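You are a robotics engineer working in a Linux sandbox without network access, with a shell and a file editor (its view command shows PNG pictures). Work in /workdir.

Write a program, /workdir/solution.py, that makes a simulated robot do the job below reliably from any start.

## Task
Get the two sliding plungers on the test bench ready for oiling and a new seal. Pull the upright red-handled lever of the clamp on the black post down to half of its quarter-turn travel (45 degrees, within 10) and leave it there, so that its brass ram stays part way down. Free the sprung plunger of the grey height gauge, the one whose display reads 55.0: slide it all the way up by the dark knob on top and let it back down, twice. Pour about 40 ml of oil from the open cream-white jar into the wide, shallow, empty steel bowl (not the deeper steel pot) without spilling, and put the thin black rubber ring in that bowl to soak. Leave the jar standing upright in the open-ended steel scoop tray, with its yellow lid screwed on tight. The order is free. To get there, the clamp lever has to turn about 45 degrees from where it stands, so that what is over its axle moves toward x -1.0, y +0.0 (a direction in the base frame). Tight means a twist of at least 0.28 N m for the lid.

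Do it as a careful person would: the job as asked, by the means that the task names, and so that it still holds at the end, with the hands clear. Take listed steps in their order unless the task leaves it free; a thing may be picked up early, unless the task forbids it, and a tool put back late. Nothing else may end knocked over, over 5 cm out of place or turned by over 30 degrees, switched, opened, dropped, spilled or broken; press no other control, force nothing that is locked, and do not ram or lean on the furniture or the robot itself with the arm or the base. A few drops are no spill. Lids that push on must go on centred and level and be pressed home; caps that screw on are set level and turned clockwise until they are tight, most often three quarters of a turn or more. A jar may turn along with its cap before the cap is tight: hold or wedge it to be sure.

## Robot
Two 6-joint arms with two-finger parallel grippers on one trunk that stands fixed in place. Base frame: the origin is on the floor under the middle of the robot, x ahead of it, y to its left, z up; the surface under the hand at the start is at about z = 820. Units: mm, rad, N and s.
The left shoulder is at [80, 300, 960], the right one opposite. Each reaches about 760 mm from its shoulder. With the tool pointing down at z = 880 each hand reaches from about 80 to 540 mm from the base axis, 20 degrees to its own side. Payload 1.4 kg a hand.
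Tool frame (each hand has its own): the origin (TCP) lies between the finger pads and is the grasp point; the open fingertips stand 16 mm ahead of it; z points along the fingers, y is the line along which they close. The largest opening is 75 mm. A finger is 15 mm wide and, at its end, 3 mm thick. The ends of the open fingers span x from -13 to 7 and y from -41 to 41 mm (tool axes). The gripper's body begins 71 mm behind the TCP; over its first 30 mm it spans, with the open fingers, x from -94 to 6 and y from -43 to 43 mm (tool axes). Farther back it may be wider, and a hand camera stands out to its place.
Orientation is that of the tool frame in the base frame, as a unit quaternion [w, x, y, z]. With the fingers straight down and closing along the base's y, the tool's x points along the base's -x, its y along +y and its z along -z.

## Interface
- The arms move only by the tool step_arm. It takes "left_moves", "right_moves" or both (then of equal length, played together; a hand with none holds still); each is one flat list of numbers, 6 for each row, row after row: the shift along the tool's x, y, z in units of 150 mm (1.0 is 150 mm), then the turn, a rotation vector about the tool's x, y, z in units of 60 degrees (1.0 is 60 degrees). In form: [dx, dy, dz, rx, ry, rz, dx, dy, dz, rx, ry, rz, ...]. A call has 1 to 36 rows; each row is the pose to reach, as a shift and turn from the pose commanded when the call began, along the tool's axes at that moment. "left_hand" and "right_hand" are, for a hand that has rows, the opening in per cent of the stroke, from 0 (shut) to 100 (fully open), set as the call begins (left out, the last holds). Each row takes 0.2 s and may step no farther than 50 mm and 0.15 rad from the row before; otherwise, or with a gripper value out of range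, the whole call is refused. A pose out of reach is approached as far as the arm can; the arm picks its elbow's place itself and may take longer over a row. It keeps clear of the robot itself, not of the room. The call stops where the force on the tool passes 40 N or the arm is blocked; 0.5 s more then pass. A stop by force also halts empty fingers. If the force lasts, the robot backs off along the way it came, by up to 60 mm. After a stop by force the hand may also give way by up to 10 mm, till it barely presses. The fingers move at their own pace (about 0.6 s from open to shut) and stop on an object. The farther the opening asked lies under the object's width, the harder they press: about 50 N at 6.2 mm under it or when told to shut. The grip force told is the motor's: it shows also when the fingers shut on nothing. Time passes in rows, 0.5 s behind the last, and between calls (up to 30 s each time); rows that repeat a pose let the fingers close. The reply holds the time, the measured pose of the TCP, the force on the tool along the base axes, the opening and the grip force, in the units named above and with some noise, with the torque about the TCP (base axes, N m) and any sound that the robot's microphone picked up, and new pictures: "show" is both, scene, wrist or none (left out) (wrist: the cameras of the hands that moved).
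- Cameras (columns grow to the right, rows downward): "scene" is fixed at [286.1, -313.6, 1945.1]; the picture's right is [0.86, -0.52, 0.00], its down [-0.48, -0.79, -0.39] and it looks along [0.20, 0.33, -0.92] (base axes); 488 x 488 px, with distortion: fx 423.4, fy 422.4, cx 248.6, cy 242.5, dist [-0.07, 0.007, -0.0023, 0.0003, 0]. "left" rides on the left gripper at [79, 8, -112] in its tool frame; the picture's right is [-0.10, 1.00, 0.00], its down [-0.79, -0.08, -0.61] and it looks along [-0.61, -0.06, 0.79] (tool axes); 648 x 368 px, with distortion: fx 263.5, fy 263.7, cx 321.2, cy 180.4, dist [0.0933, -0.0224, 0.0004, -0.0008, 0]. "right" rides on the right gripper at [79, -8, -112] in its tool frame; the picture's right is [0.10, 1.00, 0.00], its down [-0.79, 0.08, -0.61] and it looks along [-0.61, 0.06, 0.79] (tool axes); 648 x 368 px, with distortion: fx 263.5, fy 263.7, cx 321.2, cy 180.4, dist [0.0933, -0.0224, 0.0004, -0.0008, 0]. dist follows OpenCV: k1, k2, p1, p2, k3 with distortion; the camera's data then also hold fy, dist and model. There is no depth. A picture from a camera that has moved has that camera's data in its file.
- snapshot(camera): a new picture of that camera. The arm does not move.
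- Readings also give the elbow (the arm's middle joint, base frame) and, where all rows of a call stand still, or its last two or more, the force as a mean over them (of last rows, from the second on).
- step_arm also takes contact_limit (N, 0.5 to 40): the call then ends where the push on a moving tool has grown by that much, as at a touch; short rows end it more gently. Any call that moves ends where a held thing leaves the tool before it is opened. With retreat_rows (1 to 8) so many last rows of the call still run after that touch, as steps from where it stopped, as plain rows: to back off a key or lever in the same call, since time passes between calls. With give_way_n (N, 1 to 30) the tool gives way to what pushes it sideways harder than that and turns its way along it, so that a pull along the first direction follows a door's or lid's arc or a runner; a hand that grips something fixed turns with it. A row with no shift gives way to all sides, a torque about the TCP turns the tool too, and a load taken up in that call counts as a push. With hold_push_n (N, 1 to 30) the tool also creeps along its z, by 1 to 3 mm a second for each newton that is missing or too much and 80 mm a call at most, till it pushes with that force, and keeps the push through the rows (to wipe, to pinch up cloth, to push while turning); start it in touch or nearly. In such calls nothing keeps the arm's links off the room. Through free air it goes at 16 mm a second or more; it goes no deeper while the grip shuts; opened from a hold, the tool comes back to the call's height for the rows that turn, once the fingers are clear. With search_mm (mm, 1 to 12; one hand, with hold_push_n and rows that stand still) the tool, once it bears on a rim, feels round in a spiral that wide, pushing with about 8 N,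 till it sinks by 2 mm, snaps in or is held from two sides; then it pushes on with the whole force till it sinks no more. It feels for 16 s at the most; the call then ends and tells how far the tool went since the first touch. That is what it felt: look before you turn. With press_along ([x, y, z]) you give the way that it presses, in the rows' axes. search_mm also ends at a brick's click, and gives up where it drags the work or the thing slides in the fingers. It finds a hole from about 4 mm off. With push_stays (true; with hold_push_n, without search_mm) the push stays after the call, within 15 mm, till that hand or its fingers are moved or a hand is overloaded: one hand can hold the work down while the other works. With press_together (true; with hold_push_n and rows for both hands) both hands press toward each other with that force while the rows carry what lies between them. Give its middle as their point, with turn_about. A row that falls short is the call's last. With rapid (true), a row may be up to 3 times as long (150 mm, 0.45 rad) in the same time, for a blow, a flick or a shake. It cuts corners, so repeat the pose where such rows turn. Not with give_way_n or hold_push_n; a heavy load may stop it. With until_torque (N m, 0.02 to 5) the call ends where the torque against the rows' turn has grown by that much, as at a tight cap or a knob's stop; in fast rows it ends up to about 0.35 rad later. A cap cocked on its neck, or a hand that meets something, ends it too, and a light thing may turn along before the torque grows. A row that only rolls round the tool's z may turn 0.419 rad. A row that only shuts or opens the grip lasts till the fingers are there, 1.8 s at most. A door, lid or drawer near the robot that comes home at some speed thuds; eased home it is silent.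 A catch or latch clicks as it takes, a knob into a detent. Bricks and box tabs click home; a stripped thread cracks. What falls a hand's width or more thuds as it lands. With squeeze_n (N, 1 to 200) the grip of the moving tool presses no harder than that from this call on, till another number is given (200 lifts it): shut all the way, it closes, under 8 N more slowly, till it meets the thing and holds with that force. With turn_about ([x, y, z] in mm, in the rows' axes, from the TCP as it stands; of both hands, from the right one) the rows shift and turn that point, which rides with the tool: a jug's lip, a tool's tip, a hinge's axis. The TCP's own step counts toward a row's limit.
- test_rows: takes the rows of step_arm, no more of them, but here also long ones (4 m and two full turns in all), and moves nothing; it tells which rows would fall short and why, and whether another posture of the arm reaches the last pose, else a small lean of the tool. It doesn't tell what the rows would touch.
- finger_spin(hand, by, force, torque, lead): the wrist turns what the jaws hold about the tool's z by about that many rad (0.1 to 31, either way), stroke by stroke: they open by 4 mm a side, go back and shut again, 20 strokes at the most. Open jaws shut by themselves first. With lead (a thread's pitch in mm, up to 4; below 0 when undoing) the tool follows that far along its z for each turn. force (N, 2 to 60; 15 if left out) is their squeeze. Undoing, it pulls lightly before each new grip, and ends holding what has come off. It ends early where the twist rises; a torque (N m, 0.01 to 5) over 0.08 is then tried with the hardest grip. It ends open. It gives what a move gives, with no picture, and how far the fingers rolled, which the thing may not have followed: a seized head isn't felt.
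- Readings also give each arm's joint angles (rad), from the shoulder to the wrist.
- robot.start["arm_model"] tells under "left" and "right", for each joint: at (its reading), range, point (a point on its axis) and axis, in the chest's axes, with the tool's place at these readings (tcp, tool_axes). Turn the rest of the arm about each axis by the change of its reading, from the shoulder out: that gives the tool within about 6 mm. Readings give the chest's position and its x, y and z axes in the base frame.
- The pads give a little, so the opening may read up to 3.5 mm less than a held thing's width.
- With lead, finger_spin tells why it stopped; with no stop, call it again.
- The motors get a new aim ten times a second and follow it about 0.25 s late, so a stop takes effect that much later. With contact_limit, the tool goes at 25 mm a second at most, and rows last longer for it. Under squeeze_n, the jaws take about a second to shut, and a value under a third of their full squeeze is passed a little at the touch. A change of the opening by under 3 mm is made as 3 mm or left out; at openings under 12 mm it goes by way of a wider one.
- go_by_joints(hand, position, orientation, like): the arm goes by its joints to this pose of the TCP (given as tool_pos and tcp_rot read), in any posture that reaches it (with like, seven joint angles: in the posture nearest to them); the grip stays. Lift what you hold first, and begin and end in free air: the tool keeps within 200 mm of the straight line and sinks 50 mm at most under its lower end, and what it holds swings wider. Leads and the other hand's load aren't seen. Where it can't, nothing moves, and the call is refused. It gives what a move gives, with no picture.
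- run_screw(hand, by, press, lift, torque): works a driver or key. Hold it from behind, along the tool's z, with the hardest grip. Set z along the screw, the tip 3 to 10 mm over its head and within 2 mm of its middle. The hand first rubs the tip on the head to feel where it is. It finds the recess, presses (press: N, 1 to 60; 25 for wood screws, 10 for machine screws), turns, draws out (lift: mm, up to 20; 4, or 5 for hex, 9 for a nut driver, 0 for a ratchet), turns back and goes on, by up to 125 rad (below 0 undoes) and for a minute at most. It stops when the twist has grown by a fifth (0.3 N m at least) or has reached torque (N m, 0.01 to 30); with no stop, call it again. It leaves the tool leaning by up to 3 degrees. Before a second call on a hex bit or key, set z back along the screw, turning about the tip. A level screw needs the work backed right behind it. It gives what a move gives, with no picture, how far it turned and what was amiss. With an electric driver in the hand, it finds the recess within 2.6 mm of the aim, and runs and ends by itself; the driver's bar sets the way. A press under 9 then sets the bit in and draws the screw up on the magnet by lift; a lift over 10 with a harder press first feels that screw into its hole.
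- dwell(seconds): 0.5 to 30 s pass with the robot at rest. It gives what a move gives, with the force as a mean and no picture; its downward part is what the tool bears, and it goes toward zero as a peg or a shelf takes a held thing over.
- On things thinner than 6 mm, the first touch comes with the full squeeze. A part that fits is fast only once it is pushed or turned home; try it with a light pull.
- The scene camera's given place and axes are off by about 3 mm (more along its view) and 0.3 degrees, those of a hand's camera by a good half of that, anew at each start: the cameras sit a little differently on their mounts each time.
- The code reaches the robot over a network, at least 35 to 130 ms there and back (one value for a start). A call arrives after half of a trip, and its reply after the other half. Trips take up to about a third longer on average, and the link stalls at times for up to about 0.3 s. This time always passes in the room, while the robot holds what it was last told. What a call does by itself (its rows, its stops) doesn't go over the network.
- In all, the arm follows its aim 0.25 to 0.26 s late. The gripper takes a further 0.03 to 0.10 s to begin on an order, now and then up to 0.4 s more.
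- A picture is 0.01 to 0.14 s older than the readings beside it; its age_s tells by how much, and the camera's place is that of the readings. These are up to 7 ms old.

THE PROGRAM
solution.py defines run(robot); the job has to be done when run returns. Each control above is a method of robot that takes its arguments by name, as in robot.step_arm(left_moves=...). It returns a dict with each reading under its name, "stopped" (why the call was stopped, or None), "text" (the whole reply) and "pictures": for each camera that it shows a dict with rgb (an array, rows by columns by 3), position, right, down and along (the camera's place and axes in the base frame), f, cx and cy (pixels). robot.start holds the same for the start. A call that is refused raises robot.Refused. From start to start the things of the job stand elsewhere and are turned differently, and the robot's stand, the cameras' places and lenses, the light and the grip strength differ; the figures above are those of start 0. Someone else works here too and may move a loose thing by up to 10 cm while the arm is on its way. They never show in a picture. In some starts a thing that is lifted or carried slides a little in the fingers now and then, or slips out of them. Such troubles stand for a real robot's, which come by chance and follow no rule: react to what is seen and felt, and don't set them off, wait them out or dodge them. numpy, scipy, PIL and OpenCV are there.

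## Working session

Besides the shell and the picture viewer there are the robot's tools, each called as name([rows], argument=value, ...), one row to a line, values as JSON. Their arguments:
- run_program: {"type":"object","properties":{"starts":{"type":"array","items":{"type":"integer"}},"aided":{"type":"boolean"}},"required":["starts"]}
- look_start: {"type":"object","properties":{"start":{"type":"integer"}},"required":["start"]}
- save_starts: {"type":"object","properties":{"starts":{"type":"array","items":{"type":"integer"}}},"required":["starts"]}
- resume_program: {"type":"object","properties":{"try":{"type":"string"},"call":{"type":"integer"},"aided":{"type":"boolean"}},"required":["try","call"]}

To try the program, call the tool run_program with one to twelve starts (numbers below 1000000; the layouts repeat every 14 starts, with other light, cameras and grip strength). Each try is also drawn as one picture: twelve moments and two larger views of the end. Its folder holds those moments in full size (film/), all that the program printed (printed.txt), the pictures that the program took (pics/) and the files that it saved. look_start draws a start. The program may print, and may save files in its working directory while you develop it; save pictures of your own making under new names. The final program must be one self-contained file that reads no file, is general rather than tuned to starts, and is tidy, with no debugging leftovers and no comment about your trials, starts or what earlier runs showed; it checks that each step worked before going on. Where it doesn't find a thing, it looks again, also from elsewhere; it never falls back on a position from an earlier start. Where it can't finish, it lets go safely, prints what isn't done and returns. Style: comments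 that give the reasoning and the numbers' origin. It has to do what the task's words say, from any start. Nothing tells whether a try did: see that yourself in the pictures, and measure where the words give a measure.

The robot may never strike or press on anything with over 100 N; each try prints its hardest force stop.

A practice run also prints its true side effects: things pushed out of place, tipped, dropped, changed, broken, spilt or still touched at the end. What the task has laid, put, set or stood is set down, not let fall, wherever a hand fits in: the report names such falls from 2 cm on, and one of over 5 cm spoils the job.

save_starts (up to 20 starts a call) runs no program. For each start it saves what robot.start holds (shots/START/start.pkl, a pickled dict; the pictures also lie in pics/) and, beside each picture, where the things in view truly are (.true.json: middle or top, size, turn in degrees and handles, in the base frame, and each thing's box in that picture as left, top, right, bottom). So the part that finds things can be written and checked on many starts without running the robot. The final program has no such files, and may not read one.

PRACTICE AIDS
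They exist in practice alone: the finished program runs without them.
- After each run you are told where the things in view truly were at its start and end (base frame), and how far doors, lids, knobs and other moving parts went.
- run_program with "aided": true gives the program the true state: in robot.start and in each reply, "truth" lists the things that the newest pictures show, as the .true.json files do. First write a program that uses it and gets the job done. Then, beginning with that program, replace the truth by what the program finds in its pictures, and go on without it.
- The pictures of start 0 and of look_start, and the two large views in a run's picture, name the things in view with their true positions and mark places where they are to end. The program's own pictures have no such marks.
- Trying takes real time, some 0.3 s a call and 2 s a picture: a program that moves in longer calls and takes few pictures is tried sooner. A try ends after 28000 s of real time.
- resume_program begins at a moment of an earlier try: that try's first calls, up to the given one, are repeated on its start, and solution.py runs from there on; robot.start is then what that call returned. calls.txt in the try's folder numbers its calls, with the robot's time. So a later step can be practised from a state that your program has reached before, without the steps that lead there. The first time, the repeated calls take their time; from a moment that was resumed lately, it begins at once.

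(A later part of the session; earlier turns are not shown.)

```bash
cd /workdir/dev; wc -l *.py | tail -80; cat build.sh; cat core.py
```

```text
   470 core.py
    86 devlib.py
   104 edges.py
    12 ehelp.py
   224 find.py
   373 hands.py
   421 job.py
    98 models.py
     8 show.py
    88 spy.py
    11 t22.py
     6 t23.py
    18 t24.py
    14 t25.py
    13 t30.py
    14 t31.py
    15 t32.py
    10 t40.py
     9 t41.py
    24 t42.py
    13 t43.py
    18 t44.py
     7 t45.py
    11 t46.py
     9 t47.py
    11 t48.py
     7 t49.py
    18 t50.py
     5 t51.py
     9 t52.py
    14 t53.py
     8 t54.py
    14 t55.py
     9 t56.py
    18 t57.py
    15 t58.py
    10 t59.py
     4 t60.py
     5 t61.py
    12 t62.py
    18 t63.py
  2253 total
#!/bin/bash
cd /workdir/dev; cat core.py edges.py models.py find.py hands.py job.py "$@" > ../solution.py; python -m py_compile ../solution.py && wc -l ../solution.py
import contextlib
import copy
import itertools

import cv2
import numpy as np
from scipy.spatial.transform import Rotation

BENCH = 820.0                       # height of the bench top, from the task
UP = np.array([0.0, 0.0, 1.0])


class Trouble(Exception):
    """A step could not be done or could not be confirmed."""


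class OutOfReach(Trouble):
    """A move was not begun, as the arm could not have made it."""


# ------------------------------------------------------------------ geometry

def vec(*v):
    return np.array(v, float)


def unit(v):
    return v / np.linalg.norm(v, axis=-1, keepdims=True)


def norm(v):
    return float(np.linalg.norm(v))


def turn(rotvec):
    return Rotation.from_rotvec(rotvec).as_matrix()


def rotvec(R):
    return Rotation.from_matrix(R).as_rotvec()


def yaw(deg):
    return turn(UP * np.radians(deg))


def level(deg):
    """The level unit vector with this heading."""
    return yaw(deg)[:, 0]


def heading(v):
    return float(np.degrees(np.arctan2(v[1], v[0])))


def at_height(p, h):
    """The point h mm over the bench, above or below p."""
    return vec(p[0], p[1], BENCH + h)


def aim(head, pitch, roll=0.0):
    """Tool axes for fingers with this heading and pitch (90 is straight down)."""
    return yaw(head) @ turn([0, np.radians(pitch - 90), 0]) @ np.diag([-1.0, 1, -1]) @ yaw(roll)


def as_axes(columns):
    u, _, v = np.linalg.svd(np.array(columns, float).T)
    return u @ v


def circle(centre, radius, axis=UP, n=72):
    a = unit(np.cross([0.0, 1.0, 0.0], axis))
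    t = np.linspace(0, 2 * np.pi, n, endpoint=False)[:, None]
    return centre + radius * (np.cos(t) * a + np.sin(t) * np.cross(axis, a))


def align(a, b):
    """The smallest turn that takes the direction a to b."""
    axis = np.cross(a, b)
    return turn(axis / (norm(axis) + 1e-9) * np.arctan2(norm(axis), a @ b))


# ---------------------------------------------------------------------- arms

WIDE = 75.0                         # the fingers' largest opening
JOINTS = [0, 1, 3, 4, 5, 6]         # the third of the seven listed joints is fixed
ELBOW = 0.45                        # its least bend (rad): a straighter arm's readings can't be trusted
# How far each joint trails its command because of friction (rad).
TRAIL = vec(3.5, 12, 7.5, 4.5, 6, 4.5) / 1000
STIFFNESS = vec(80, 80, 80, 20, 20, 15)        # of the joints' controllers (N m per rad)
# How far each joint yields to its load behind the motor's encoder (rad per N m).
FLEX = np.radians([0, 0.045, 0.22, 0.1, 1.1, 0])
LINK_KG = vec(1.47, 0.98, 0.47, 0.4, 0.7)      # rough masses, used only with FLEX
# An arm's unknown errors and their likely sizes: six joint zeros, the place of its
# foot, and the shift and turn of the camera on its mount.
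ARM_SIGMA = np.r_[np.radians([1.5, 1, 1, 4, 4, 4]), 12, 12, 5, 1.5, 1.5, 1.5, np.radians([0.2] * 3)]


class Arm:
    """One arm: its kinematics as read and as they truly are, and its latest state."""

    def __init__(self, robot, side):
        self.robot, self.side = robot, side
        self.out = 1 if side == "left" else -1      # sign of y on this arm's side
        model, chest = robot.start["arm_model"][side], vec(*robot.start["chest position"])
        self.zero = np.array(model["at"])[JOINTS]
        self.limits = np.array(model["range"])[JOINTS]
        self.points = np.array(model["point"])[JOINTS] + chest
        self.axes = unit(np.array(model["axis"])[JOINTS])
        self.tcp, self.tool = np.array(model["tcp"]) + chest, as_axes(model["tool_axes"])
        self.errors = np.zeros(len(ARM_SIGMA))
        self.other, self.load = None, None          # the other arm, and what this one holds
        self.read(robot.start)
        self.rest()
        # Where the camera sits in the tool frame, by the readings.
        picture = robot.start["pictures"][side]
        p, R = self.chain(self.q)[:2]
        self.eye = R.T @ (picture["position"] - p)
        self.eye_axes = R.T @ as_axes([picture[k] for k in ("right", "down", "along")])

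    def chain(self, q):
        """The tool's pose and every joint's point and axis at the angles q."""
        R, t = np.eye(3), np.zeros(3)
        points, axes = np.empty((6, 3)), np.empty((6, 3))
        for i, step in enumerate(turn(self.axes * (q - self.zero)[:, None])):
            points[i], axes[i] = R @ self.points[i] + t, R @ self.axes[i]
            t, R = t + R @ (self.points[i] - step @ self.points[i]), R @ step
        return R @ self.tcp + t, R @ self.tool, points, axes

    def sag(self, q):
        """How far the joints yield to the arm's weight."""
        p, R, P, axes = self.chain(q)
        centres = np.vstack([(P[1:4] + P[2:5]) / 2, P[5], p + R @ [-44, 0, -90]])
        levers = (centres[None] - P[:, None]) / 1000
        beyond = np.arange(1, 6)[None] >= np.arange(6)[:, None]
        moments = np.cross((levers * (beyond * LINK_KG)[..., None]).sum(1), -9.81 * UP)
        return FLEX * (axes * moments).sum(1)

    def true_pose(self, q):
        p, R = self.chain(q + self.errors[:6] + self.sag(q))[:2]
        return p + self.errors[6:9], R

    def angles(self, p, R, q):
        """Angles near q at which the ideal arm has this pose, and the miss in mm."""
        for _ in range(40):
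            now, axes_now, P, axes = self.chain(q)
            miss = np.r_[(p - now) / 200, rotvec(R @ axes_now.T)]
            if np.abs(miss).max() < 5e-5:
                break
            J = np.vstack([np.cross(axes, now - P).T / 200, axes.T])
            step = np.linalg.solve(J.T @ J + 1e-3 * np.eye(6), J.T @ miss)
            q = np.clip(q + step * min(1, 0.4 / np.abs(step).max()),
                        self.limits[:, 0] - 0.1, self.limits[:, 1] + 0.1)
        return q, 200 * norm(miss)

    def solve(self, p, R, near=None):
        """The readings at which the tool truly has this pose, or None if out of reach."""
        near = self.zero if near is None else near
        q, miss = self.angles(p - self.errors[6:9], R, near + self.errors[:6])
        reading = q - self.errors[:6] - self.sag(q)
        if miss > 0.5 or self.room(reading) < 0.02 or reading[2] < ELBOW:
            return None
        # The joints meet their stops by the true pose, whatever they read.
        q, miss = self.angles(p, R, q)
        return reading if miss < 0.5 and self.room(q) > 0 else None

    def room(self, q):
        """The distance to the nearest joint limit."""
        return float(np.minimum(q - self.limits[:, 0], self.limits[:, 1] - q).min())

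    def read(self, reply):
        w, x, y, z = reply[self.side + "_tcp_rot"]
        self.q = self.angles(vec(*reply[self.side + "_tool_pos"]),
                             Rotation.from_quat([x, y, z, w]).as_matrix(),
                             np.array(reply[self.side + "_joint angles"])[JOINTS])[0]
        self.force = vec(*reply.get(self.side + "_mean force", reply[self.side + "_force"]))
        self.torque = vec(*reply[self.side + "_torque"])
        self.opening = reply[self.side + "_opening"]

    @property
    def p(self):
        return self.true_pose(self.q)[0]

    @property
    def R(self):
        return self.true_pose(self.q)[1]

    def facing(self, p):
        """The heading from this arm's foot to p: the one that keeps the wrist straight."""
        return heading(p - self.points[0])

    def play(self, qs, opening=None, touching=False, push=None, **options):
        """Send the joints through the angles qs, one row each. In free air the command is
        corrected by what the joints fell short; when `touching` something it is not, so
        that the push stays known. `push` is a force to exert (N)."""
        pushes = np.linspace(self.push, np.zeros(3) if push is None else push, len(qs) + 1)[1:]
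        if opening is not None:
            options[self.side + "_hand"] = float(np.clip(100 * opening / WIDE, 0, 100))
        for first in range(0, len(qs), 36):
            p0, R0 = self.chain(self.sent)[:2]
            rows, goal, lean = [], self.goal, self.lean
            for q, push in zip(qs[first:first + 36], pushes[first:]):
                # Lead each joint by its friction, in the direction in which it moves.
                moved = np.abs(q - goal) > 0.0012
                lean, goal = np.where(moved, np.sign(q - goal), lean), np.where(moved, q, goal)
                p, _, points, axes = self.chain(q)
                spring = np.cross(axes, (p - points) / 1000) @ push / STIFFNESS
                sent = q + TRAIL * lean + self.short + spring
                p, R = self.chain(sent)[:2]
                rows += [*(R0.T @ (p - p0) / 150), *(rotvec(R0.T @ R) / (np.pi / 3))]
            try:
                reply = self.robot.step_arm(**{self.side + "_moves": [float(v) for v in rows]}, **options)
            except self.robot.Refused as why:
                raise Trouble(f"a move of the {self.side} hand was refused: {why}") from None
            self.sent, self.goal, self.lean, self.push = sent, goal, lean, push
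            self.read(reply)
            self.other.read(reply)
            if reply["stopped"]:
                self.rest()         # a stop takes the command back to the tool
                raise Trouble(reply["stopped"].split(";")[0])
            if self.load and self.opening < max(self.load.width - 5, self.load.width / 2):
                raise Trouble(f"the {self.side} hand has lost its grip on the {self.load.thing.name}")
        if touching:
            return
        (p, R), (aimed, aimed_axes) = self.chain(self.q)[:2], self.chain(self.goal)[:2]
        if norm(p - aimed) > 30 or norm(rotvec(R.T @ aimed_axes)) > 0.08:   # twice what friction and a load explain
            self.rest()
            raise Trouble(f"the {self.side} arm has not got to where it was sent")
        self.goal, self.short = self.q, self.sent - self.q - TRAIL * self.lean

    def rest(self):
        """Take it that the command lies where the arm is."""
        self.sent, self.goal = self.q, self.q
        self.lean = np.zeros(6)     # -1 to 1: which way each joint last dragged its friction
        self.short = np.zeros(6)    # what each joint falls short apart from that
        self.push = np.zeros(3)

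    def nearest(self, p, R, near=None, most=40):
        """The angles for a pose. Where it is too far, the hand leans back by up to `most`
        degrees, about the foot of what it holds: that brings the wrist nearer the shoulder."""
        pivot = self.load.foot if self.load else np.zeros(3)
        for deg in range(0, most + 1, 2):
            leaning = turn(-np.radians(deg) * level(self.facing(p) + 90)) @ R
            q = self.solve(p + (R - leaning) @ pivot, leaning, near)
            if q is not None:
                return q
        raise OutOfReach(f"the {self.side} hand cannot reach {np.round(p)}")

    def sweep(self, keys, step=35.0):
        """Rows that lead through these angles by at most `step` mm and 6 degrees each."""
        qs = []
        for start, end in zip([self.goal] + keys, keys):
            poses = [self.chain(q)[:2] for q in np.linspace(start, end, 5)]
            worst = max(max(norm(b[0] - a[0]) / step, norm(rotvec(a[1].T @ b[1])) / 0.105)
                        for a, b in zip(poses, poses[1:]))
            qs += list(np.linspace(start, end, max(1, int(np.ceil(4 * worst - 0.1))) + 1)[1:])
        return qs

    def follow(self, poses, step=25.0, most=0, hold=0, **options):
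        """Move the tool through these poses, and stay at the last for `hold` rows."""
        keys = [self.goal]
        for p, R in poses:
            keys.append(self.nearest(p, R, keys[-1], most))
        self.play(self.sweep(keys[1:], step) + keys[-1:] * hold, **options)

    def between(self, p, R, step):
        """Poses on the straight way to this one. They take their axes from the joints' own
        way there, so that the wrist never tries to roll through its stop."""
        end = self.nearest(p, R)
        p0, p = self.true_pose(self.goal)[0], self.true_pose(end)[0]
        n = int(np.ceil(max(norm(p - p0) / step, np.abs(end - self.goal)[3:].max() / 0.3, 1)))
        return [(p0 + f * (p - p0), self.true_pose(self.goal + f * (end - self.goal))[1])
                for f in np.linspace(0, 1, n + 1)[1:]]

    def line(self, p, R=None, step=25.0, **options):
        """Move the tool straight to a pose; without R it keeps its axes."""
        R = self.true_pose(self.goal)[1] if R is None else R
        self.follow(self.between(p, R, step), step, most=40, **options)

    def grip(self, opening, squeeze=200):
        """Open or shut the fingers where the hand is, and wait for them."""
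        self.play([self.goal] * 6, opening, touching=True, squeeze_n=squeeze)

    def look(self):
        """A new picture from this hand's camera."""
        return View(self.robot.snapshot(camera=self.side)["pictures"][self.side], self)


# ------------------------------------------------------------------- cameras

SCENE_SIGMA = np.r_[3, 3, 5, np.radians([0.3] * 3)]     # the task's figures


def finger_corners(opening, side):
    """Corners of one finger in the tool frame: a thin tip that widens to a broad root."""
    y = opening / 2
    return np.array([[x, side * (y + dy), z] for x, dy, z in [
        (7, 0, 16), (7, 3, 16), (-9, 0, 16), (-9, 3, 16),
        (7, 0, -60), (7, 24, -60), (-70, 0, -60), (-70, 24, -60)]])


class View:
    """A picture with its camera. A hand's picture also knows the posture it was taken in."""

    def __init__(self, picture, arm=None, errors=None):
        self.rgb, self.arm = picture["rgb"], arm
        self.K = np.array([[picture["f"], 0, picture["cx"]],
                           [0, picture.get("fy", picture["f"]), picture["cy"]], [0, 0, 1.0]])
        self.dist = np.array(picture.get("dist", np.zeros(5)), float)
        self.given = (np.array(picture["position"], float),
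                      as_axes([picture[k] for k in ("right", "down", "along")]))
        self.clear = np.full(self.rgb.shape[:2], 255, np.uint8)     # 0 where the own hand is
        if arm:
            R = self.given[1] @ arm.eye_axes.T
            self.q = arm.angles(self.given[0] - R @ arm.eye, R, arm.q)[0]
            self.bent = self.q + arm.sag(self.q)
            self.o, self.R = arm.eye, arm.eye_axes
            for side in (-1, 1):
                hull = cv2.convexHull(self.pixels(finger_corners(arm.opening, side)).astype(np.int32))
                cv2.fillConvexPoly(self.clear, hull, 0)
            self.clear[int(self.pixels(vec(7, 0, -70))[0, 1]):] = 0       # the gripper's body
            self.clear = cv2.erode(self.clear, np.ones((11, 11), np.uint8))
        self.place(arm.errors if arm else np.zeros(6) if errors is None else errors)

    def without(self, points):
        """This view with the outline of these points blanked, for what hides behind them."""
        other = copy.copy(self)
        other.clear = self.clear.copy()
        hull = cv2.convexHull(np.clip(self.pixels(points), -2000, 2000).astype(np.int32))
        cv2.fillConvexPoly(other.clear, hull, 0)
        return other

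    def pose(self, errors):
        """The camera's true place and axes, given its arm's or its own errors."""
        if not self.arm:
            return self.given[0] + errors[:3], turn(errors[3:]) @ self.given[1]
        p, R = self.arm.chain(self.bent + errors[:6])[:2]
        return (p + errors[6:9] + R @ (self.arm.eye + errors[9:12]),
                R @ turn(errors[12:]) @ self.arm.eye_axes)

    def place(self, errors):
        self.o, self.R = self.pose(errors)

    def pixels(self, points):
        """Where points lie in the picture; those behind or far beside it land far outside."""
        c = (np.atleast_2d(points) - self.o) @ self.R
        x = c[..., :2] / np.maximum(c[..., 2:], 1e-3)
        r2 = np.minimum((x ** 2).sum(-1, keepdims=True), 3.0)
        k1, k2, p1, p2, k3 = self.dist
        x = np.clip(x, -20, 20)
        u, v = x[..., :1], x[..., 1:]
        x = x * (1 + r2 * (k1 + r2 * (k2 + r2 * k3))) + np.concatenate(
            [2 * p1 * u * v + p2 * (r2 + 2 * u * u), p1 * (r2 + 2 * v * v) + 2 * p2 * u * v], -1)
        return x * self.K.diagonal()[:2] + self.K[:2, 2]

    def rays(self, pixels):
        """Unit directions in the base frame through these pixels."""
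        flat = cv2.undistortPointsIter(np.array(pixels, float).reshape(-1, 1, 2), self.K, self.dist,
                                       None, None, (cv2.TERM_CRITERIA_COUNT, 20, 0)).reshape(-1, 2)
        return unit(np.c_[flat, np.ones(len(flat))] @ self.R.T)

    def on_plane(self, pixels, z):
        rays = self.rays(pixels)
        return self.o + rays * (z - self.o[2]) / rays[:, 2:]

    def sample(self, pixels, image=None):
        """The picture's values at an array of pixels, and which of them are in sight."""
        uv = np.asarray(pixels, np.float32)
        values = cv2.remap(self.rgb if image is None else image, uv, None, cv2.INTER_LINEAR,
                           borderMode=cv2.BORDER_REPLICATE)
        return values, cv2.remap(self.clear, uv, None, cv2.INTER_LINEAR) == 255


def plan_grid(x0, x1, y0, y1, z, step=1.0):
    """Points of a level grid; x runs down its rows and y along them."""
    x, y = np.meshgrid(np.arange(x0, x1, step), np.arange(y0, y1, step), indexing="ij")
    return np.dstack([x, y, np.full(x.shape, float(z))])


# --------------------------------------------------------------- calibration

def bench_marks(view):
    """Speckles of the bench top in one picture: their places, descriptors and pixels."""
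    grid = plan_grid(180, 640, -450, 450, BENCH)
    rgb, seen = view.sample(view.pixels(grid))
    if view.arm:    # far parts are too blurred, and dark ones are not bench
        seen &= (np.linalg.norm(grid - view.o, axis=2) < 480) & (rgb.max(2) > 60)
    weight, grey = seen.astype(np.float32), np.log(rgb.mean(2, dtype=np.float32) + 10)

    def blur(sigma):
        return cv2.GaussianBlur(grey * weight, (0, 0), sigma) / (cv2.GaussianBlur(weight, (0, 0), sigma) + 1e-4)

    grain = np.clip(128 + 1200 * (blur(0.8) - blur(5)) * weight, 0, 255).astype(np.uint8)
    inside = cv2.erode(seen.astype(np.uint8), np.ones((9, 9), np.uint8))
    keys, descriptors = cv2.SIFT_create(1500, contrastThreshold=0.02).detectAndCompute(grain, inside)
    if len(keys) < 20:
        return None
    places = grid[0, 0] + np.array([[k.pt[1], k.pt[0], 0] for k in keys])
    return places, descriptors, view.rays(view.pixels(places)) @ view.R


def shared_marks(a, b):
    """Camera-frame rays to the marks that two pictures share, or None."""
    apart = np.abs(a[0][:, None, :2] - b[0][None, :, :2]).max(2)
    unlike = (a[1] ** 2).sum(1)[:, None] + (b[1] ** 2).sum(1) - 2 * a[1] @ b[1].T
    unlike[apart > 90] = 1e9        # more than six degrees of error can shift a mark
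    best, second = np.partition(unlike, 1, axis=1)[:, :2].T
    i = np.flatnonzero((best < 0.75 ** 2 * second) & (second < 1e9))
    j = unlike[i].argmin(1)
    if len(i) < 15:
        return None
    H, agree = cv2.findHomography(a[0][i, :2], b[0][j, :2], cv2.RANSAC, 1.2)
    if H is None or len(set(j[agree.ravel() > 0])) < 15:
        return None
    keep = np.flatnonzero(agree)
    keep = keep[np.linspace(0, len(keep) - 1, min(40, len(keep))).astype(int)]
    return a[2][i[keep]], b[2][j[keep]]


def calibrate(views, arms):
    """Find the errors of both arms and of the scene camera that make all pictures agree on
    where the bench's speckles lie. Returns the scene camera's errors and, for each arm,
    how many of its pictures agree with others."""
    marks = [bench_marks(v) for v in views]
    pairs = [(i, j, shared_marks(marks[i], marks[j])) for i in range(len(views)) for j in range(i)
             if marks[i] and marks[j] and (views[i].arm or views[j].arm)]
    pairs = [pair for pair in pairs if pair[2]]
    if not pairs:
        return np.zeros(6), [0, 0]
    owner = [np.concatenate([[pair[k]] * len(pair[2][0]) for pair in pairs]) for k in (0, 1)]
    rays = [np.vstack([pair[2][k] for pair in pairs]) for k in (0, 1)]
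    sigma, n = np.r_[ARM_SIGMA, ARM_SIGMA, SCENE_SIGMA], len(ARM_SIGMA)
    share = {arms[0]: slice(0, n), arms[1]: slice(n, 2 * n), None: slice(2 * n, None)}
    # Each picture may also be a little off by itself: the joints have some play.
    play = np.r_[[0.6] * 3, np.radians([0.15] * 3)]

    def poses(x):
        return [v.pose((x * sigma)[share[v.arm]]) for v in views]

    def gaps(cameras, own):
        o = np.array([c[0] for c in cameras]) + own[:, :3] * play[:3]
        R = turn(own[:, 3:] * play[3:]) @ np.array([c[1] for c in cameras])
        hits = []
        for k, ray in zip(owner, rays):
            d = np.einsum("nij,nj->ni", R[k], ray)
            hits.append(o[k, :2] + d[:, :2] * ((BENCH - o[k, 2]) / d[:, 2])[:, None])
        # In proportion to the cameras' height, or sinking them all would shrink the gaps.
        return (hits[0] - hits[1]) * (nominal / (o[owner[0], 2] + o[owner[1], 2] - 2 * BENCH))[:, None]

    heights = np.array([v.given[0][2] - BENCH for v in views])
    nominal = heights[owner[0]] + heights[owner[1]]
    x, own = np.zeros(len(sigma)), np.zeros((len(views), 6))
    for k in range(14):
        cameras = poses(x)
        gap = gaps(cameras, own)
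        columns = [gaps(poses(x + d), own) - gap for d in 1e-3 * np.eye(len(x))]
        columns += [gaps(cameras, own + d.reshape(own.shape)) - gap for d in 1e-3 * np.eye(own.size)]
        J = np.array(columns).reshape(len(columns), -1).T / 1e-3
        miss = np.linalg.norm(gap, axis=1)
        weight = np.repeat(1 / (1 + (miss / max(1.0, 40 * 0.6 ** k)) ** 2), 2)
        step = np.linalg.solve(J.T @ (J * weight[:, None]) + np.eye(J.shape[1]),
                               J.T @ (weight * gap.ravel()) + np.r_[x, own.ravel()])
        x, own = x - step[:len(x)], own - step[len(x):].reshape(own.shape)
    errors = x * sigma
    for arm in arms:
        arm.errors = errors[share[arm]]
    for view in views:
        view.place(errors[share[view.arm]])
    good = np.bincount(np.concatenate([k[miss < 1.0] for k in owner]), minlength=len(views)) >= 40
    return errors[share[None]], [sum(g for g, v in zip(good, views) if v.arm is arm) for arm in arms]
```

```bash
cd /workdir/dev; cat job.py
```

```text
# -------------------------------------------------------------------- the job

DOSE = 40.0             # ml, from the task
LEVER_GOAL = 45.0       # degrees, from the task
TIGHT = 0.65            # N m as read: the task's 0.28, the joints' friction of up to 0.15, and a margin
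STROKE = 96             # degrees: beyond this the left fingers' roots would swing into the right hand
# The lid finds the neck from a few mm off if it goes on as by hand: tilted, hooked over the
# near side of the rim, pushed across and then levelled. Each key holds its offset away from
# the robot, the height of its lower edge's centre, and its tilt.
HOOK = np.array([(-7, 100, 13), (-7, 90.5, 13), (3, 89.5, 13), (4.5, 85, 7), (5, 80, 0), (5, 73, 0)])
SEATED = 83.5           # a lid on its thread has that edge at 80, one that rides on the rim at 87


class Job(Bench):
    def __init__(self, robot):
        super().__init__(robot)
        self.oil_at_first = None    # ml
        self.oil_now = None
        self.oil_aimed = None       # what the last pour was to leave
        self.tight = False
        self.strokes = 0
        self.axle = None

    # The ring goes in before the oil, which keeps the fingers dry.

    def soak_ring(self):
        arm, ring, bowl = self.right, self.ring, self.bowl
        self.need(bowl)
        if not (self.tries and self.ring_in_bowl()):        # a failed try may have left it there
            self.need(ring)
            self.take_ring()
            self.carry(arm, *self.over_bowl())
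            self.see(arm, bowl)
            # A little toward the robot, as the fingers' roots stand out the other way.
            p, R = self.over_bowl()
            tips = bowl.foot - 8 * level(arm.facing(p)) - arm.load.foot[1] * R[:, 1]
            self.lower(arm, tips + (BOWL_FLOOR + 4) * UP - 16 * R[:, 2], R)
            arm.line(p, R, step=15)
            if not self.ring_in_bowl():
                raise Trouble("the ring does not show in the bowl")
        self.loose.remove(ring)

    def ring_in_bowl(self):
        ring, bowl = copy.copy(self.ring), self.bowl
        self.travel(self.right, *self.over_bowl())
        self.right.grip(WIDE)
        view = self.see(self.right, bowl)
        return ring.search([view], box_round(bowl.foot, 45)) and norm(ring.foot - bowl.foot) < BOWL_R - RING_R

    def over_bowl(self):
        """A pose from which the right hand sees into the bowl, and can go down into it."""
        for pitch in (80, 72, 64, 56):
            R = aim(self.right.facing(self.bowl.foot), pitch)
            if self.right.solve(self.bowl.foot + 40 * UP, R) is not None:
                return self.bowl.foot + 125 * UP, R
        raise Trouble("the bowl is out of reach")

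    def take_ring(self):
        """Pinch the ring's wall, one fingertip inside it and one outside."""
        arm, ring = self.right, self.ring
        posts, choices = self.posts(ring), []
        for pitch, swing, aside in itertools.product((90, 80, 70), range(-90, 91, 15), (RING_R, -RING_R)):
            R = aim(arm.facing(ring.foot) + swing, pitch)
            p = self.grasp_point(ring, ring.foot, R) + aside * R[:, 1]
            if arm.solve(p + 5 * unit(p - arm.points[0]), R) is not None:
                gap = min(clearance(hand_shape(arm, 22), [(p, R)], posts),
                          clearance(hand_shape(arm, WIDE), [(p - 70 * R[:, 2], R)], posts))
                choices.append((min(gap, 15) + 0.5 * pitch - 0.05 * abs(swing - self.shift(self.tries)), R, aside))
        if not choices:
            raise Trouble("the ring is out of reach")
        _, R, aside = max(choices, key=lambda c: c[0])
        p = self.approach(arm, ring, R, aside)[0]
        arm.grip(22)
        arm.line(p + 14 * UP, R, step=8)
        arm.line(p - 6 * UP, R, step=5, touching=True)      # the fingertips must rest on the bench
        self.shut_on(arm, ring)

    # The oil is dosed by tilt: a jar held still keeps just what lies lower than its lip.

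    def pour_oil(self):
        arm, jar = self.right, self.jar
        self.need(jar, self.bowl)
        R = self.from_above(arm, jar)
        for _ in range(4):
            self.gauge_oil(self.reach_round(arm, jar, R))
            missing = DOSE - (self.oil_at_first - self.oil_now)
            if missing < 4.5:       # the level is read to about 2 ml
                break
            self.shut_on(arm, jar)
            self.tip_out(missing)
            self.set_down(arm, self.spot_for(jar, self.left))
            R = aim(heading(-arm.R[:, 0]), 90)
            self.back_off(arm)
        else:
            raise Trouble("too little oil has left the jar")
        self.back_off(arm)
        print(f"poured {DOSE - missing:.0f} ml of {self.oil_at_first:.0f}")

    def gauge_oil(self, looks):
        """Read the level in the standing jar from the looks on the way in."""
        height = oil_height([oil_profile(*look) for look in looks])
        if height is None:
            raise Trouble("the oil's level does not show")
        self.oil_now = oil_volume(height)
        if self.oil_at_first is None:
            self.oil_at_first = self.oil_now

    def tip_out(self, ml):
        """Tilt the jar's mouth toward the robot, over the bowl, until this much has run out."""
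        arm, bowl, load = self.right, self.bowl, self.right.load
        tilts = np.arange(95.0, 20, -0.5)
        kept = [oil_kept(t) for t in tilts]
        # A pour that fell short tells that the next would, too: half of that is made up for.
        target = self.oil_now - ml - (0 if self.oil_aimed is None else min(self.oil_now - self.oil_aimed, 8) / 2)
        onset, final = np.interp([self.oil_now, target], kept, tilts)
        head = arm.facing(bowl.foot)

        def pose(tilt):
            up = load.axes[:, 2]
            R = aim(head, 90 - tilt) @ align(up, -UP)
            lip = load.foot + JAR_H * up + (MOUTH_R + 1) * unit(np.cross(up, [0, 1, 0]))
            # The jar's foot stays 12 mm over the rim; later the camera, which hangs some
            # 55 mm under the lip, has to clear it.
            t = np.radians(tilt)
            height = max(BOWL_H + 12 + JAR_H * np.cos(t) + (JAR_R - MOUTH_R - 1) * np.sin(t), 120)
            return bowl.foot - 8 * level(head) + height * UP - R @ lip, R

        def tip(start, end, by, hold=0):
            angles = np.linspace(start, end, int(np.ceil(abs(end - start) / by)) + 1)[1:]
            arm.follow([pose(t) for t in angles], hold=hold)

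        first = next((t for t in range(20, int(onset) - 10, 5) if arm.solve(*pose(t - 3)) is not None), None)
        if first is None:
            raise Trouble("the bowl is too far off to pour into")
        self.carry(arm, *pose(first))
        self.see(arm, bowl)
        tip(first, onset - 7, 3)
        self.watch(arm)
        self.oil_aimed = target
        tip(onset - 7, final - 3, 0.6)
        tip(final - 3, final, 0.6, hold=25)
        tip(final, first, 3)

    # The lid is started on the bench. The jar would turn along there before the lid is
    # tight, so it is then lifted by the lid, for the other hand to hold.

    def stow_jar(self):
        arm = self.left
        self.need(self.tray, *(t for t in (self.jar, self.lid, self.closed) if t in self.loose))
        if self.closed not in self.loose:
            self.start_lid()
        if not self.tight:
            if not arm.load:
                self.take(arm, self.from_above(arm, self.closed), self.closed)
            self.tighten()
        if arm.load or norm(self.closed.foot - self.tray.foot) > 25:
            self.put_in_tray()

    def twist(self, degrees, push=None):
        """Turn the left hand clockwise about the axis of the lid in it."""
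        arm = self.left
        p, R = arm.true_pose(arm.goal)
        centre = vec(*arm.load.foot[:2], 0)
        turns = [R @ yaw(a) for a in np.linspace(0, degrees, int(abs(degrees) / 6) + 2)[1:]]
        arm.follow([(p + (R - T) @ centre, T) for T in turns], hold=2, touching=True, push=push)

    def start_lid(self):
        """Put the lid on the jar's thread, give it a third of a turn, and lift the jar by it."""
        arm, jar, lid = self.left, self.jar, self.lid
        self.from_above(arm, jar)
        self.take(arm, self.from_above(arm, lid), lid)
        head = arm.facing(jar.foot)

        def pose(offset, height, tilt):     # rolled back, to leave the wrist its whole turn
            R = aim(head, 90 - tilt, -100)
            return jar.foot + offset * level(head) + height * UP - R @ arm.load.foot, R

        def lid_height():
            return arm.load.pose()[0][2] - jar.foot[2]

        keys = np.vstack([np.linspace(a, b, 5)[1:] for a, b in zip(HOOK, HOOK[1:])])
        aside = 7 * level(head + 90)    # lets the camera see past the lid
        p, R = pose(0, 114, 0)
        self.carry(arm, p + aside, R)
        for _ in range(5):
            self.see(arm, jar)
            if arm.load.axes[2, 2] > -np.cos(np.radians(7)):
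                raise Trouble("the lid has turned in the fingers")
            arm.line(*pose(HOOK[0, 0], 108, HOOK[0, 2]), step=6)
            arm.line(*pose(*HOOK[0]), step=4)
            arm.follow([pose(*key) for key in keys[:12]], most=6, touching=True)
            if lid_height() < SEATED + 3.5:
                arm.follow([pose(*key) for key in keys[12:]], most=6, touching=True)
            if lid_height() < SEATED:
                press = -11 * UP        # enough to keep the jar from turning along
                arm.line(*arm.load.standing(at_height(arm.load.pose()[0], LID_SEAT + 1), aim(head, 90, -100)),
                         touching=True, push=press)
                self.twist(120, press)
                self.twist(0)
            arm.line(arm.p + 22 * UP, step=6)
            if self.jar_hangs():
                return
            p, R = pose(0, 114, 0)
            arm.line(p + aside, R)
        raise Trouble("the lid does not go onto the jar's neck")

    def jar_hangs(self):
        """Whether the jar has come up with its lid. If so, they are one thing from now on."""
        arm, view = self.left, self.left.look()
        foot, axes = arm.load.pose()
        foot = foot - (LID_SEAT + 2) * axes[:, 2]
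        hanging = fit([view], body_edges, foot, axes, HELD)
        standing = fit([view], body_edges, at_height(self.jar.foot, 0), np.eye(3), STANDING)
        if hanging[2] < max(standing[2], 0.5) or norm(hanging[0] - foot) > 9:
            return False
        arm.load = Load(arm, self.closed, *hanging[:2])
        self.closed.foot, self.closed.sure = self.jar.foot, True
        self.loose = [self.closed] + [t for t in self.loose if t not in (self.jar, self.lid)]
        return True

    def tighten(self):
        left, right = self.left, self.right
        # High enough for the right hand's camera, which hangs below its level fingers; and
        # leaning so that neither wrist comes to a stop.
        place = at_height((300, 160), 140)
        up = unit(UP - 0.32 * level(left.facing(place)) + 0.18 * level(right.facing(place)))
        self.carry(left, place + 95 * UP, align(UP, up) @ aim(left.facing(place), 90, -STROKE))
        foot, axes = left.load.pose()
        up = axes[:, 2]
        ahead = unit(np.cross(up, np.cross(level(right.facing(foot)), up)))
        R = np.c_[-up, np.cross(up, ahead), ahead]
        self.travel(right, foot + 24 * up - 130 * ahead, R)
        for back in (100, 60):
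            right.line(foot + 24 * up - back * ahead, R, step=12)
            foot, axes, share = fit([right.look()], closed_jar_edges, foot, axes, vec(5, 5, 5, 2, 2, 0.01))
            if share < FOUND:
                raise Trouble("the right hand does not see the jar that it is to hold")
            up = axes[:, 2]
        right.line(foot + 24 * up - 30 * ahead, R, step=8)
        right.line(foot + 24 * up - 2 * ahead, R, step=6)
        for _ in range(6):      # a thread has under two turns
            right.grip(0)
            if abs(right.opening - 2 * JAR_R) > 6:
                raise Trouble("the right hand has not got hold of the jar")
            turned = twist = 0
            while turned < STROKE and twist < TIGHT:
                by = 12 if twist < 0.2 else 4
                self.twist(by)
                turned, twist = turned + by, (left.torque - right.torque) @ up / 2
            self.tight = twist >= TIGHT
            right.grip(WIDE)
            if self.tight:
                break
            self.twist(-turned)     # the jar turns back with its lid, between the open fingers
        self.back_off(right, 120)
        self.park(right)
        if not self.tight:
            raise Trouble("the lid turns without getting tight")
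        self.watch(left)

    def put_in_tray(self):
        arm, jar, tray = self.left, self.closed, self.tray

        def floor():
            return tray.foot + TRAY_FLOOR * UP

        def upright(swing):
            return arm.load.standing(floor(), aim(arm.facing(tray.foot) + swing, 90))

        if arm.load:
            poses = [upright(swing) for swing in (0, -30, 30, -60, 60, -90, 90)]
            R = next((R for p, R in poses if arm.solve(p + 10 * UP, R) is not None), None)
            if R is None:       # too far for fingers that point down: take it anew at a slant
                self.set_down(arm, self.spot_for(jar, arm))
                self.back_off(arm)
        if not arm.load:
            grasp = self.choose_grasp([arm], jar, (90, 80, 70, 62, 55), floor())
            if grasp is None:
                raise Trouble("the jar cannot be brought to the tray")
            self.take(*grasp, jar)
            R = yaw(arm.facing(tray.foot) - arm.facing(jar.foot)) @ grasp[1]
        self.carry(arm, *arm.load.standing(floor() + (tray.height + 15) * UP, R))
        self.see(arm, tray)
        arm.line(*arm.load.standing(floor() + (tray.height + 10) * UP, R))
        arm.line(*arm.load.standing(floor() + 35 * UP, R), step=10)
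        self.lower(arm, *arm.load.standing(floor(), R))
        self.back_off(arm)
        view = self.see(arm, jar).without(jar.outline(jar.foot, jar.axes, margin=2))
        foot, _, share = fit([view], tray.edges, tray.foot, tray.axes, STANDING)
        if share < FOUND or norm(foot - jar.foot) > 25:
            raise Trouble("the jar does not show in the middle of the tray")

    # The fixtures come last, as the pulled lever stands out toward the bowl.

    def home_in(self, arm, R, middle, edges, name):
        """Come at an upright handle with open fingers. Returns where it truly is."""
        self.travel(arm, middle - 140 * R[:, 2], R, opening=60)
        views = []
        for back in (140, 80, 40):
            arm.line(middle - back * R[:, 2], R)
            views.append(arm.look())
            found, _, share = fit(views[-2:], edges, middle, np.eye(3), vec(5, 5, 2, 0.01, 0.01, 0.01), (5, 3, 2, 2))
            if share >= FOUND:
                middle = found
        if share < FOUND:
            raise Trouble(f"the {name} does not show")
        return middle

    def free_plunger(self):
        if self.gauge is None:
            self.look_round()
        if self.gauge is None:
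            raise Trouble("the height gauge was not found")
        knob = at_height(self.gauge + [12, 0, 0], KNOB_AT)      # the display is on the head's front
        arm = self.left if knob[1] > 0 else self.right
        R = aim(arm.facing(knob) + self.shift(self.tries) / 2, 15)
        knob = self.home_in(arm, R, knob, knob_edges, "gauge's knob")
        while self.strokes < 2:
            arm.line(knob, R, step=8)
            arm.grip(0)
            if abs(arm.opening - 2 * KNOB_R) > 4:
                raise Trouble("the fingers are not on the gauge's knob")
            # Its travel is 40 mm. It is at its stop when a further 12 mm of aim, some 5 N,
            # raise it no more.
            heights = [arm.p[2]]
            for aimed in (60, 72):
                arm.line(knob + aimed * UP, R, step=6, touching=True, hold=2)
                heights.append(arm.p[2])
            held = arm.opening > KNOB_R
            arm.line(knob - 4 * UP, R, step=6, touching=True, hold=1)
            arm.grip(60)
            arm.line(knob - 40 * R[:, 2], R, step=10)
            if not held or heights[2] - heights[0] < 33 or heights[2] - heights[1] > 5:
                raise Trouble("the plunger did not come up to its stop")
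            found, _, share = fit([arm.look()], knob_edges, knob, np.eye(3), vec(1, 2, 4, 0.01, 0.01, 0.01), (5, 3, 2))
            if share < FOUND or abs(found[2] - knob[2]) > 4:
                raise Trouble("the plunger does not show back down")
            self.strokes += 1
        self.back_off(arm, 100)

    def pull_lever(self):
        if self.clamp is None:
            self.look_round()
        if self.clamp is None:
            raise Trouble("the clamp's lever was not found")
        arm = self.left if self.clamp[1] > 0 else self.right

        def pose(angle):    # the hand turns less than the lever: the round grip pivots in the pads
            return self.axle + LEVER_L * lever_way(angle), aim(0, 15 - angle / 3)

        def measure():
            views = []
            for side in (-1, 1):        # from the front, the lever's swing would hardly show
                self.travel(arm, self.axle + [-210, 130 * side, 80], aim(-15 * side, 20), opening=60)
                views.append(arm.look())
            angle = lever_angle(views, self.axle)
            if angle is None:
                raise Trouble("the lever's angle does not show")
            return angle

        if self.axle is None:
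            grip = at_height(self.clamp, AXLE_AT + LEVER_L)
            self.axle = self.home_in(arm, aim(0, 15), grip, lever_edges, "lever") - LEVER_L * UP
            angle = 0.0
        else:
            angle = measure()
        for _ in range(3):
            p, R = pose(angle)
            if norm(arm.p - p) > 60:
                self.travel(arm, p - 100 * R[:, 2], R, opening=60)
            arm.line(p - 35 * R[:, 2], R, step=15)
            arm.line(p, R, step=8)
            arm.grip(0, squeeze=15)
            if abs(arm.opening - 2 * GRIP_R) > 4:
                raise Trouble("the fingers are not on the lever")
            # The hand trails its aim, and the lever trails the hand by a degree or so.
            goal, aimed = LEVER_GOAL + 0.02 * (LEVER_GOAL - angle), angle
            for _ in range(3):
                arm_at = arm.p - self.axle
                short = goal - np.degrees(np.arctan2(-arm_at[0], arm_at[2]))
                if abs(short) < 1.5:
                    break
                steps = np.linspace(aimed, aimed + short, int(abs(short) / 3) + 2)[1:]
                arm.follow([pose(a) for a in steps], touching=True, hold=1)
                aimed += short
            arm.grip(60)
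            self.back_off(arm, 110)
            angle = measure()
            if abs(angle - LEVER_GOAL) < 6:
                print(f"the lever stands at {angle:.0f} degrees")
                return
        raise Trouble(f"the lever stays at {angle:.0f} degrees")

    def attempt(self, step, needed=()):
        """Try a step until it has worked, tidying up after each mishap. Tells whether it has."""
        for self.tries in range(8):
            try:
                self.clear_hands()
                if needed:
                    self.check_places(needed)
                step()
                return True
            except Trouble as why:
                print(f"trouble: {why}")
                self.mishap = True
        return False


def run(robot):
    job = Job(robot)
    steps = [("put the ring in the bowl", job.soak_ring, [job.ring, job.bowl]),
             ("pour the oil", job.pour_oil, [job.jar, job.bowl]),
             ("close the jar tight and stand it in the tray", job.stow_jar, [job.jar, job.closed, job.lid, job.tray]),
             ("work the gauge's plunger twice", job.free_plunger, []),
             ("pull the lever half way", job.pull_lever, [])]
    undone = [name for name, step, needed in steps if not job.attempt(step, needed)]
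    if not job.attempt(job.clear_hands):
        undone.append("clear the hands")
    print("not done: " + "; ".join(undone) if undone else "all done")
```

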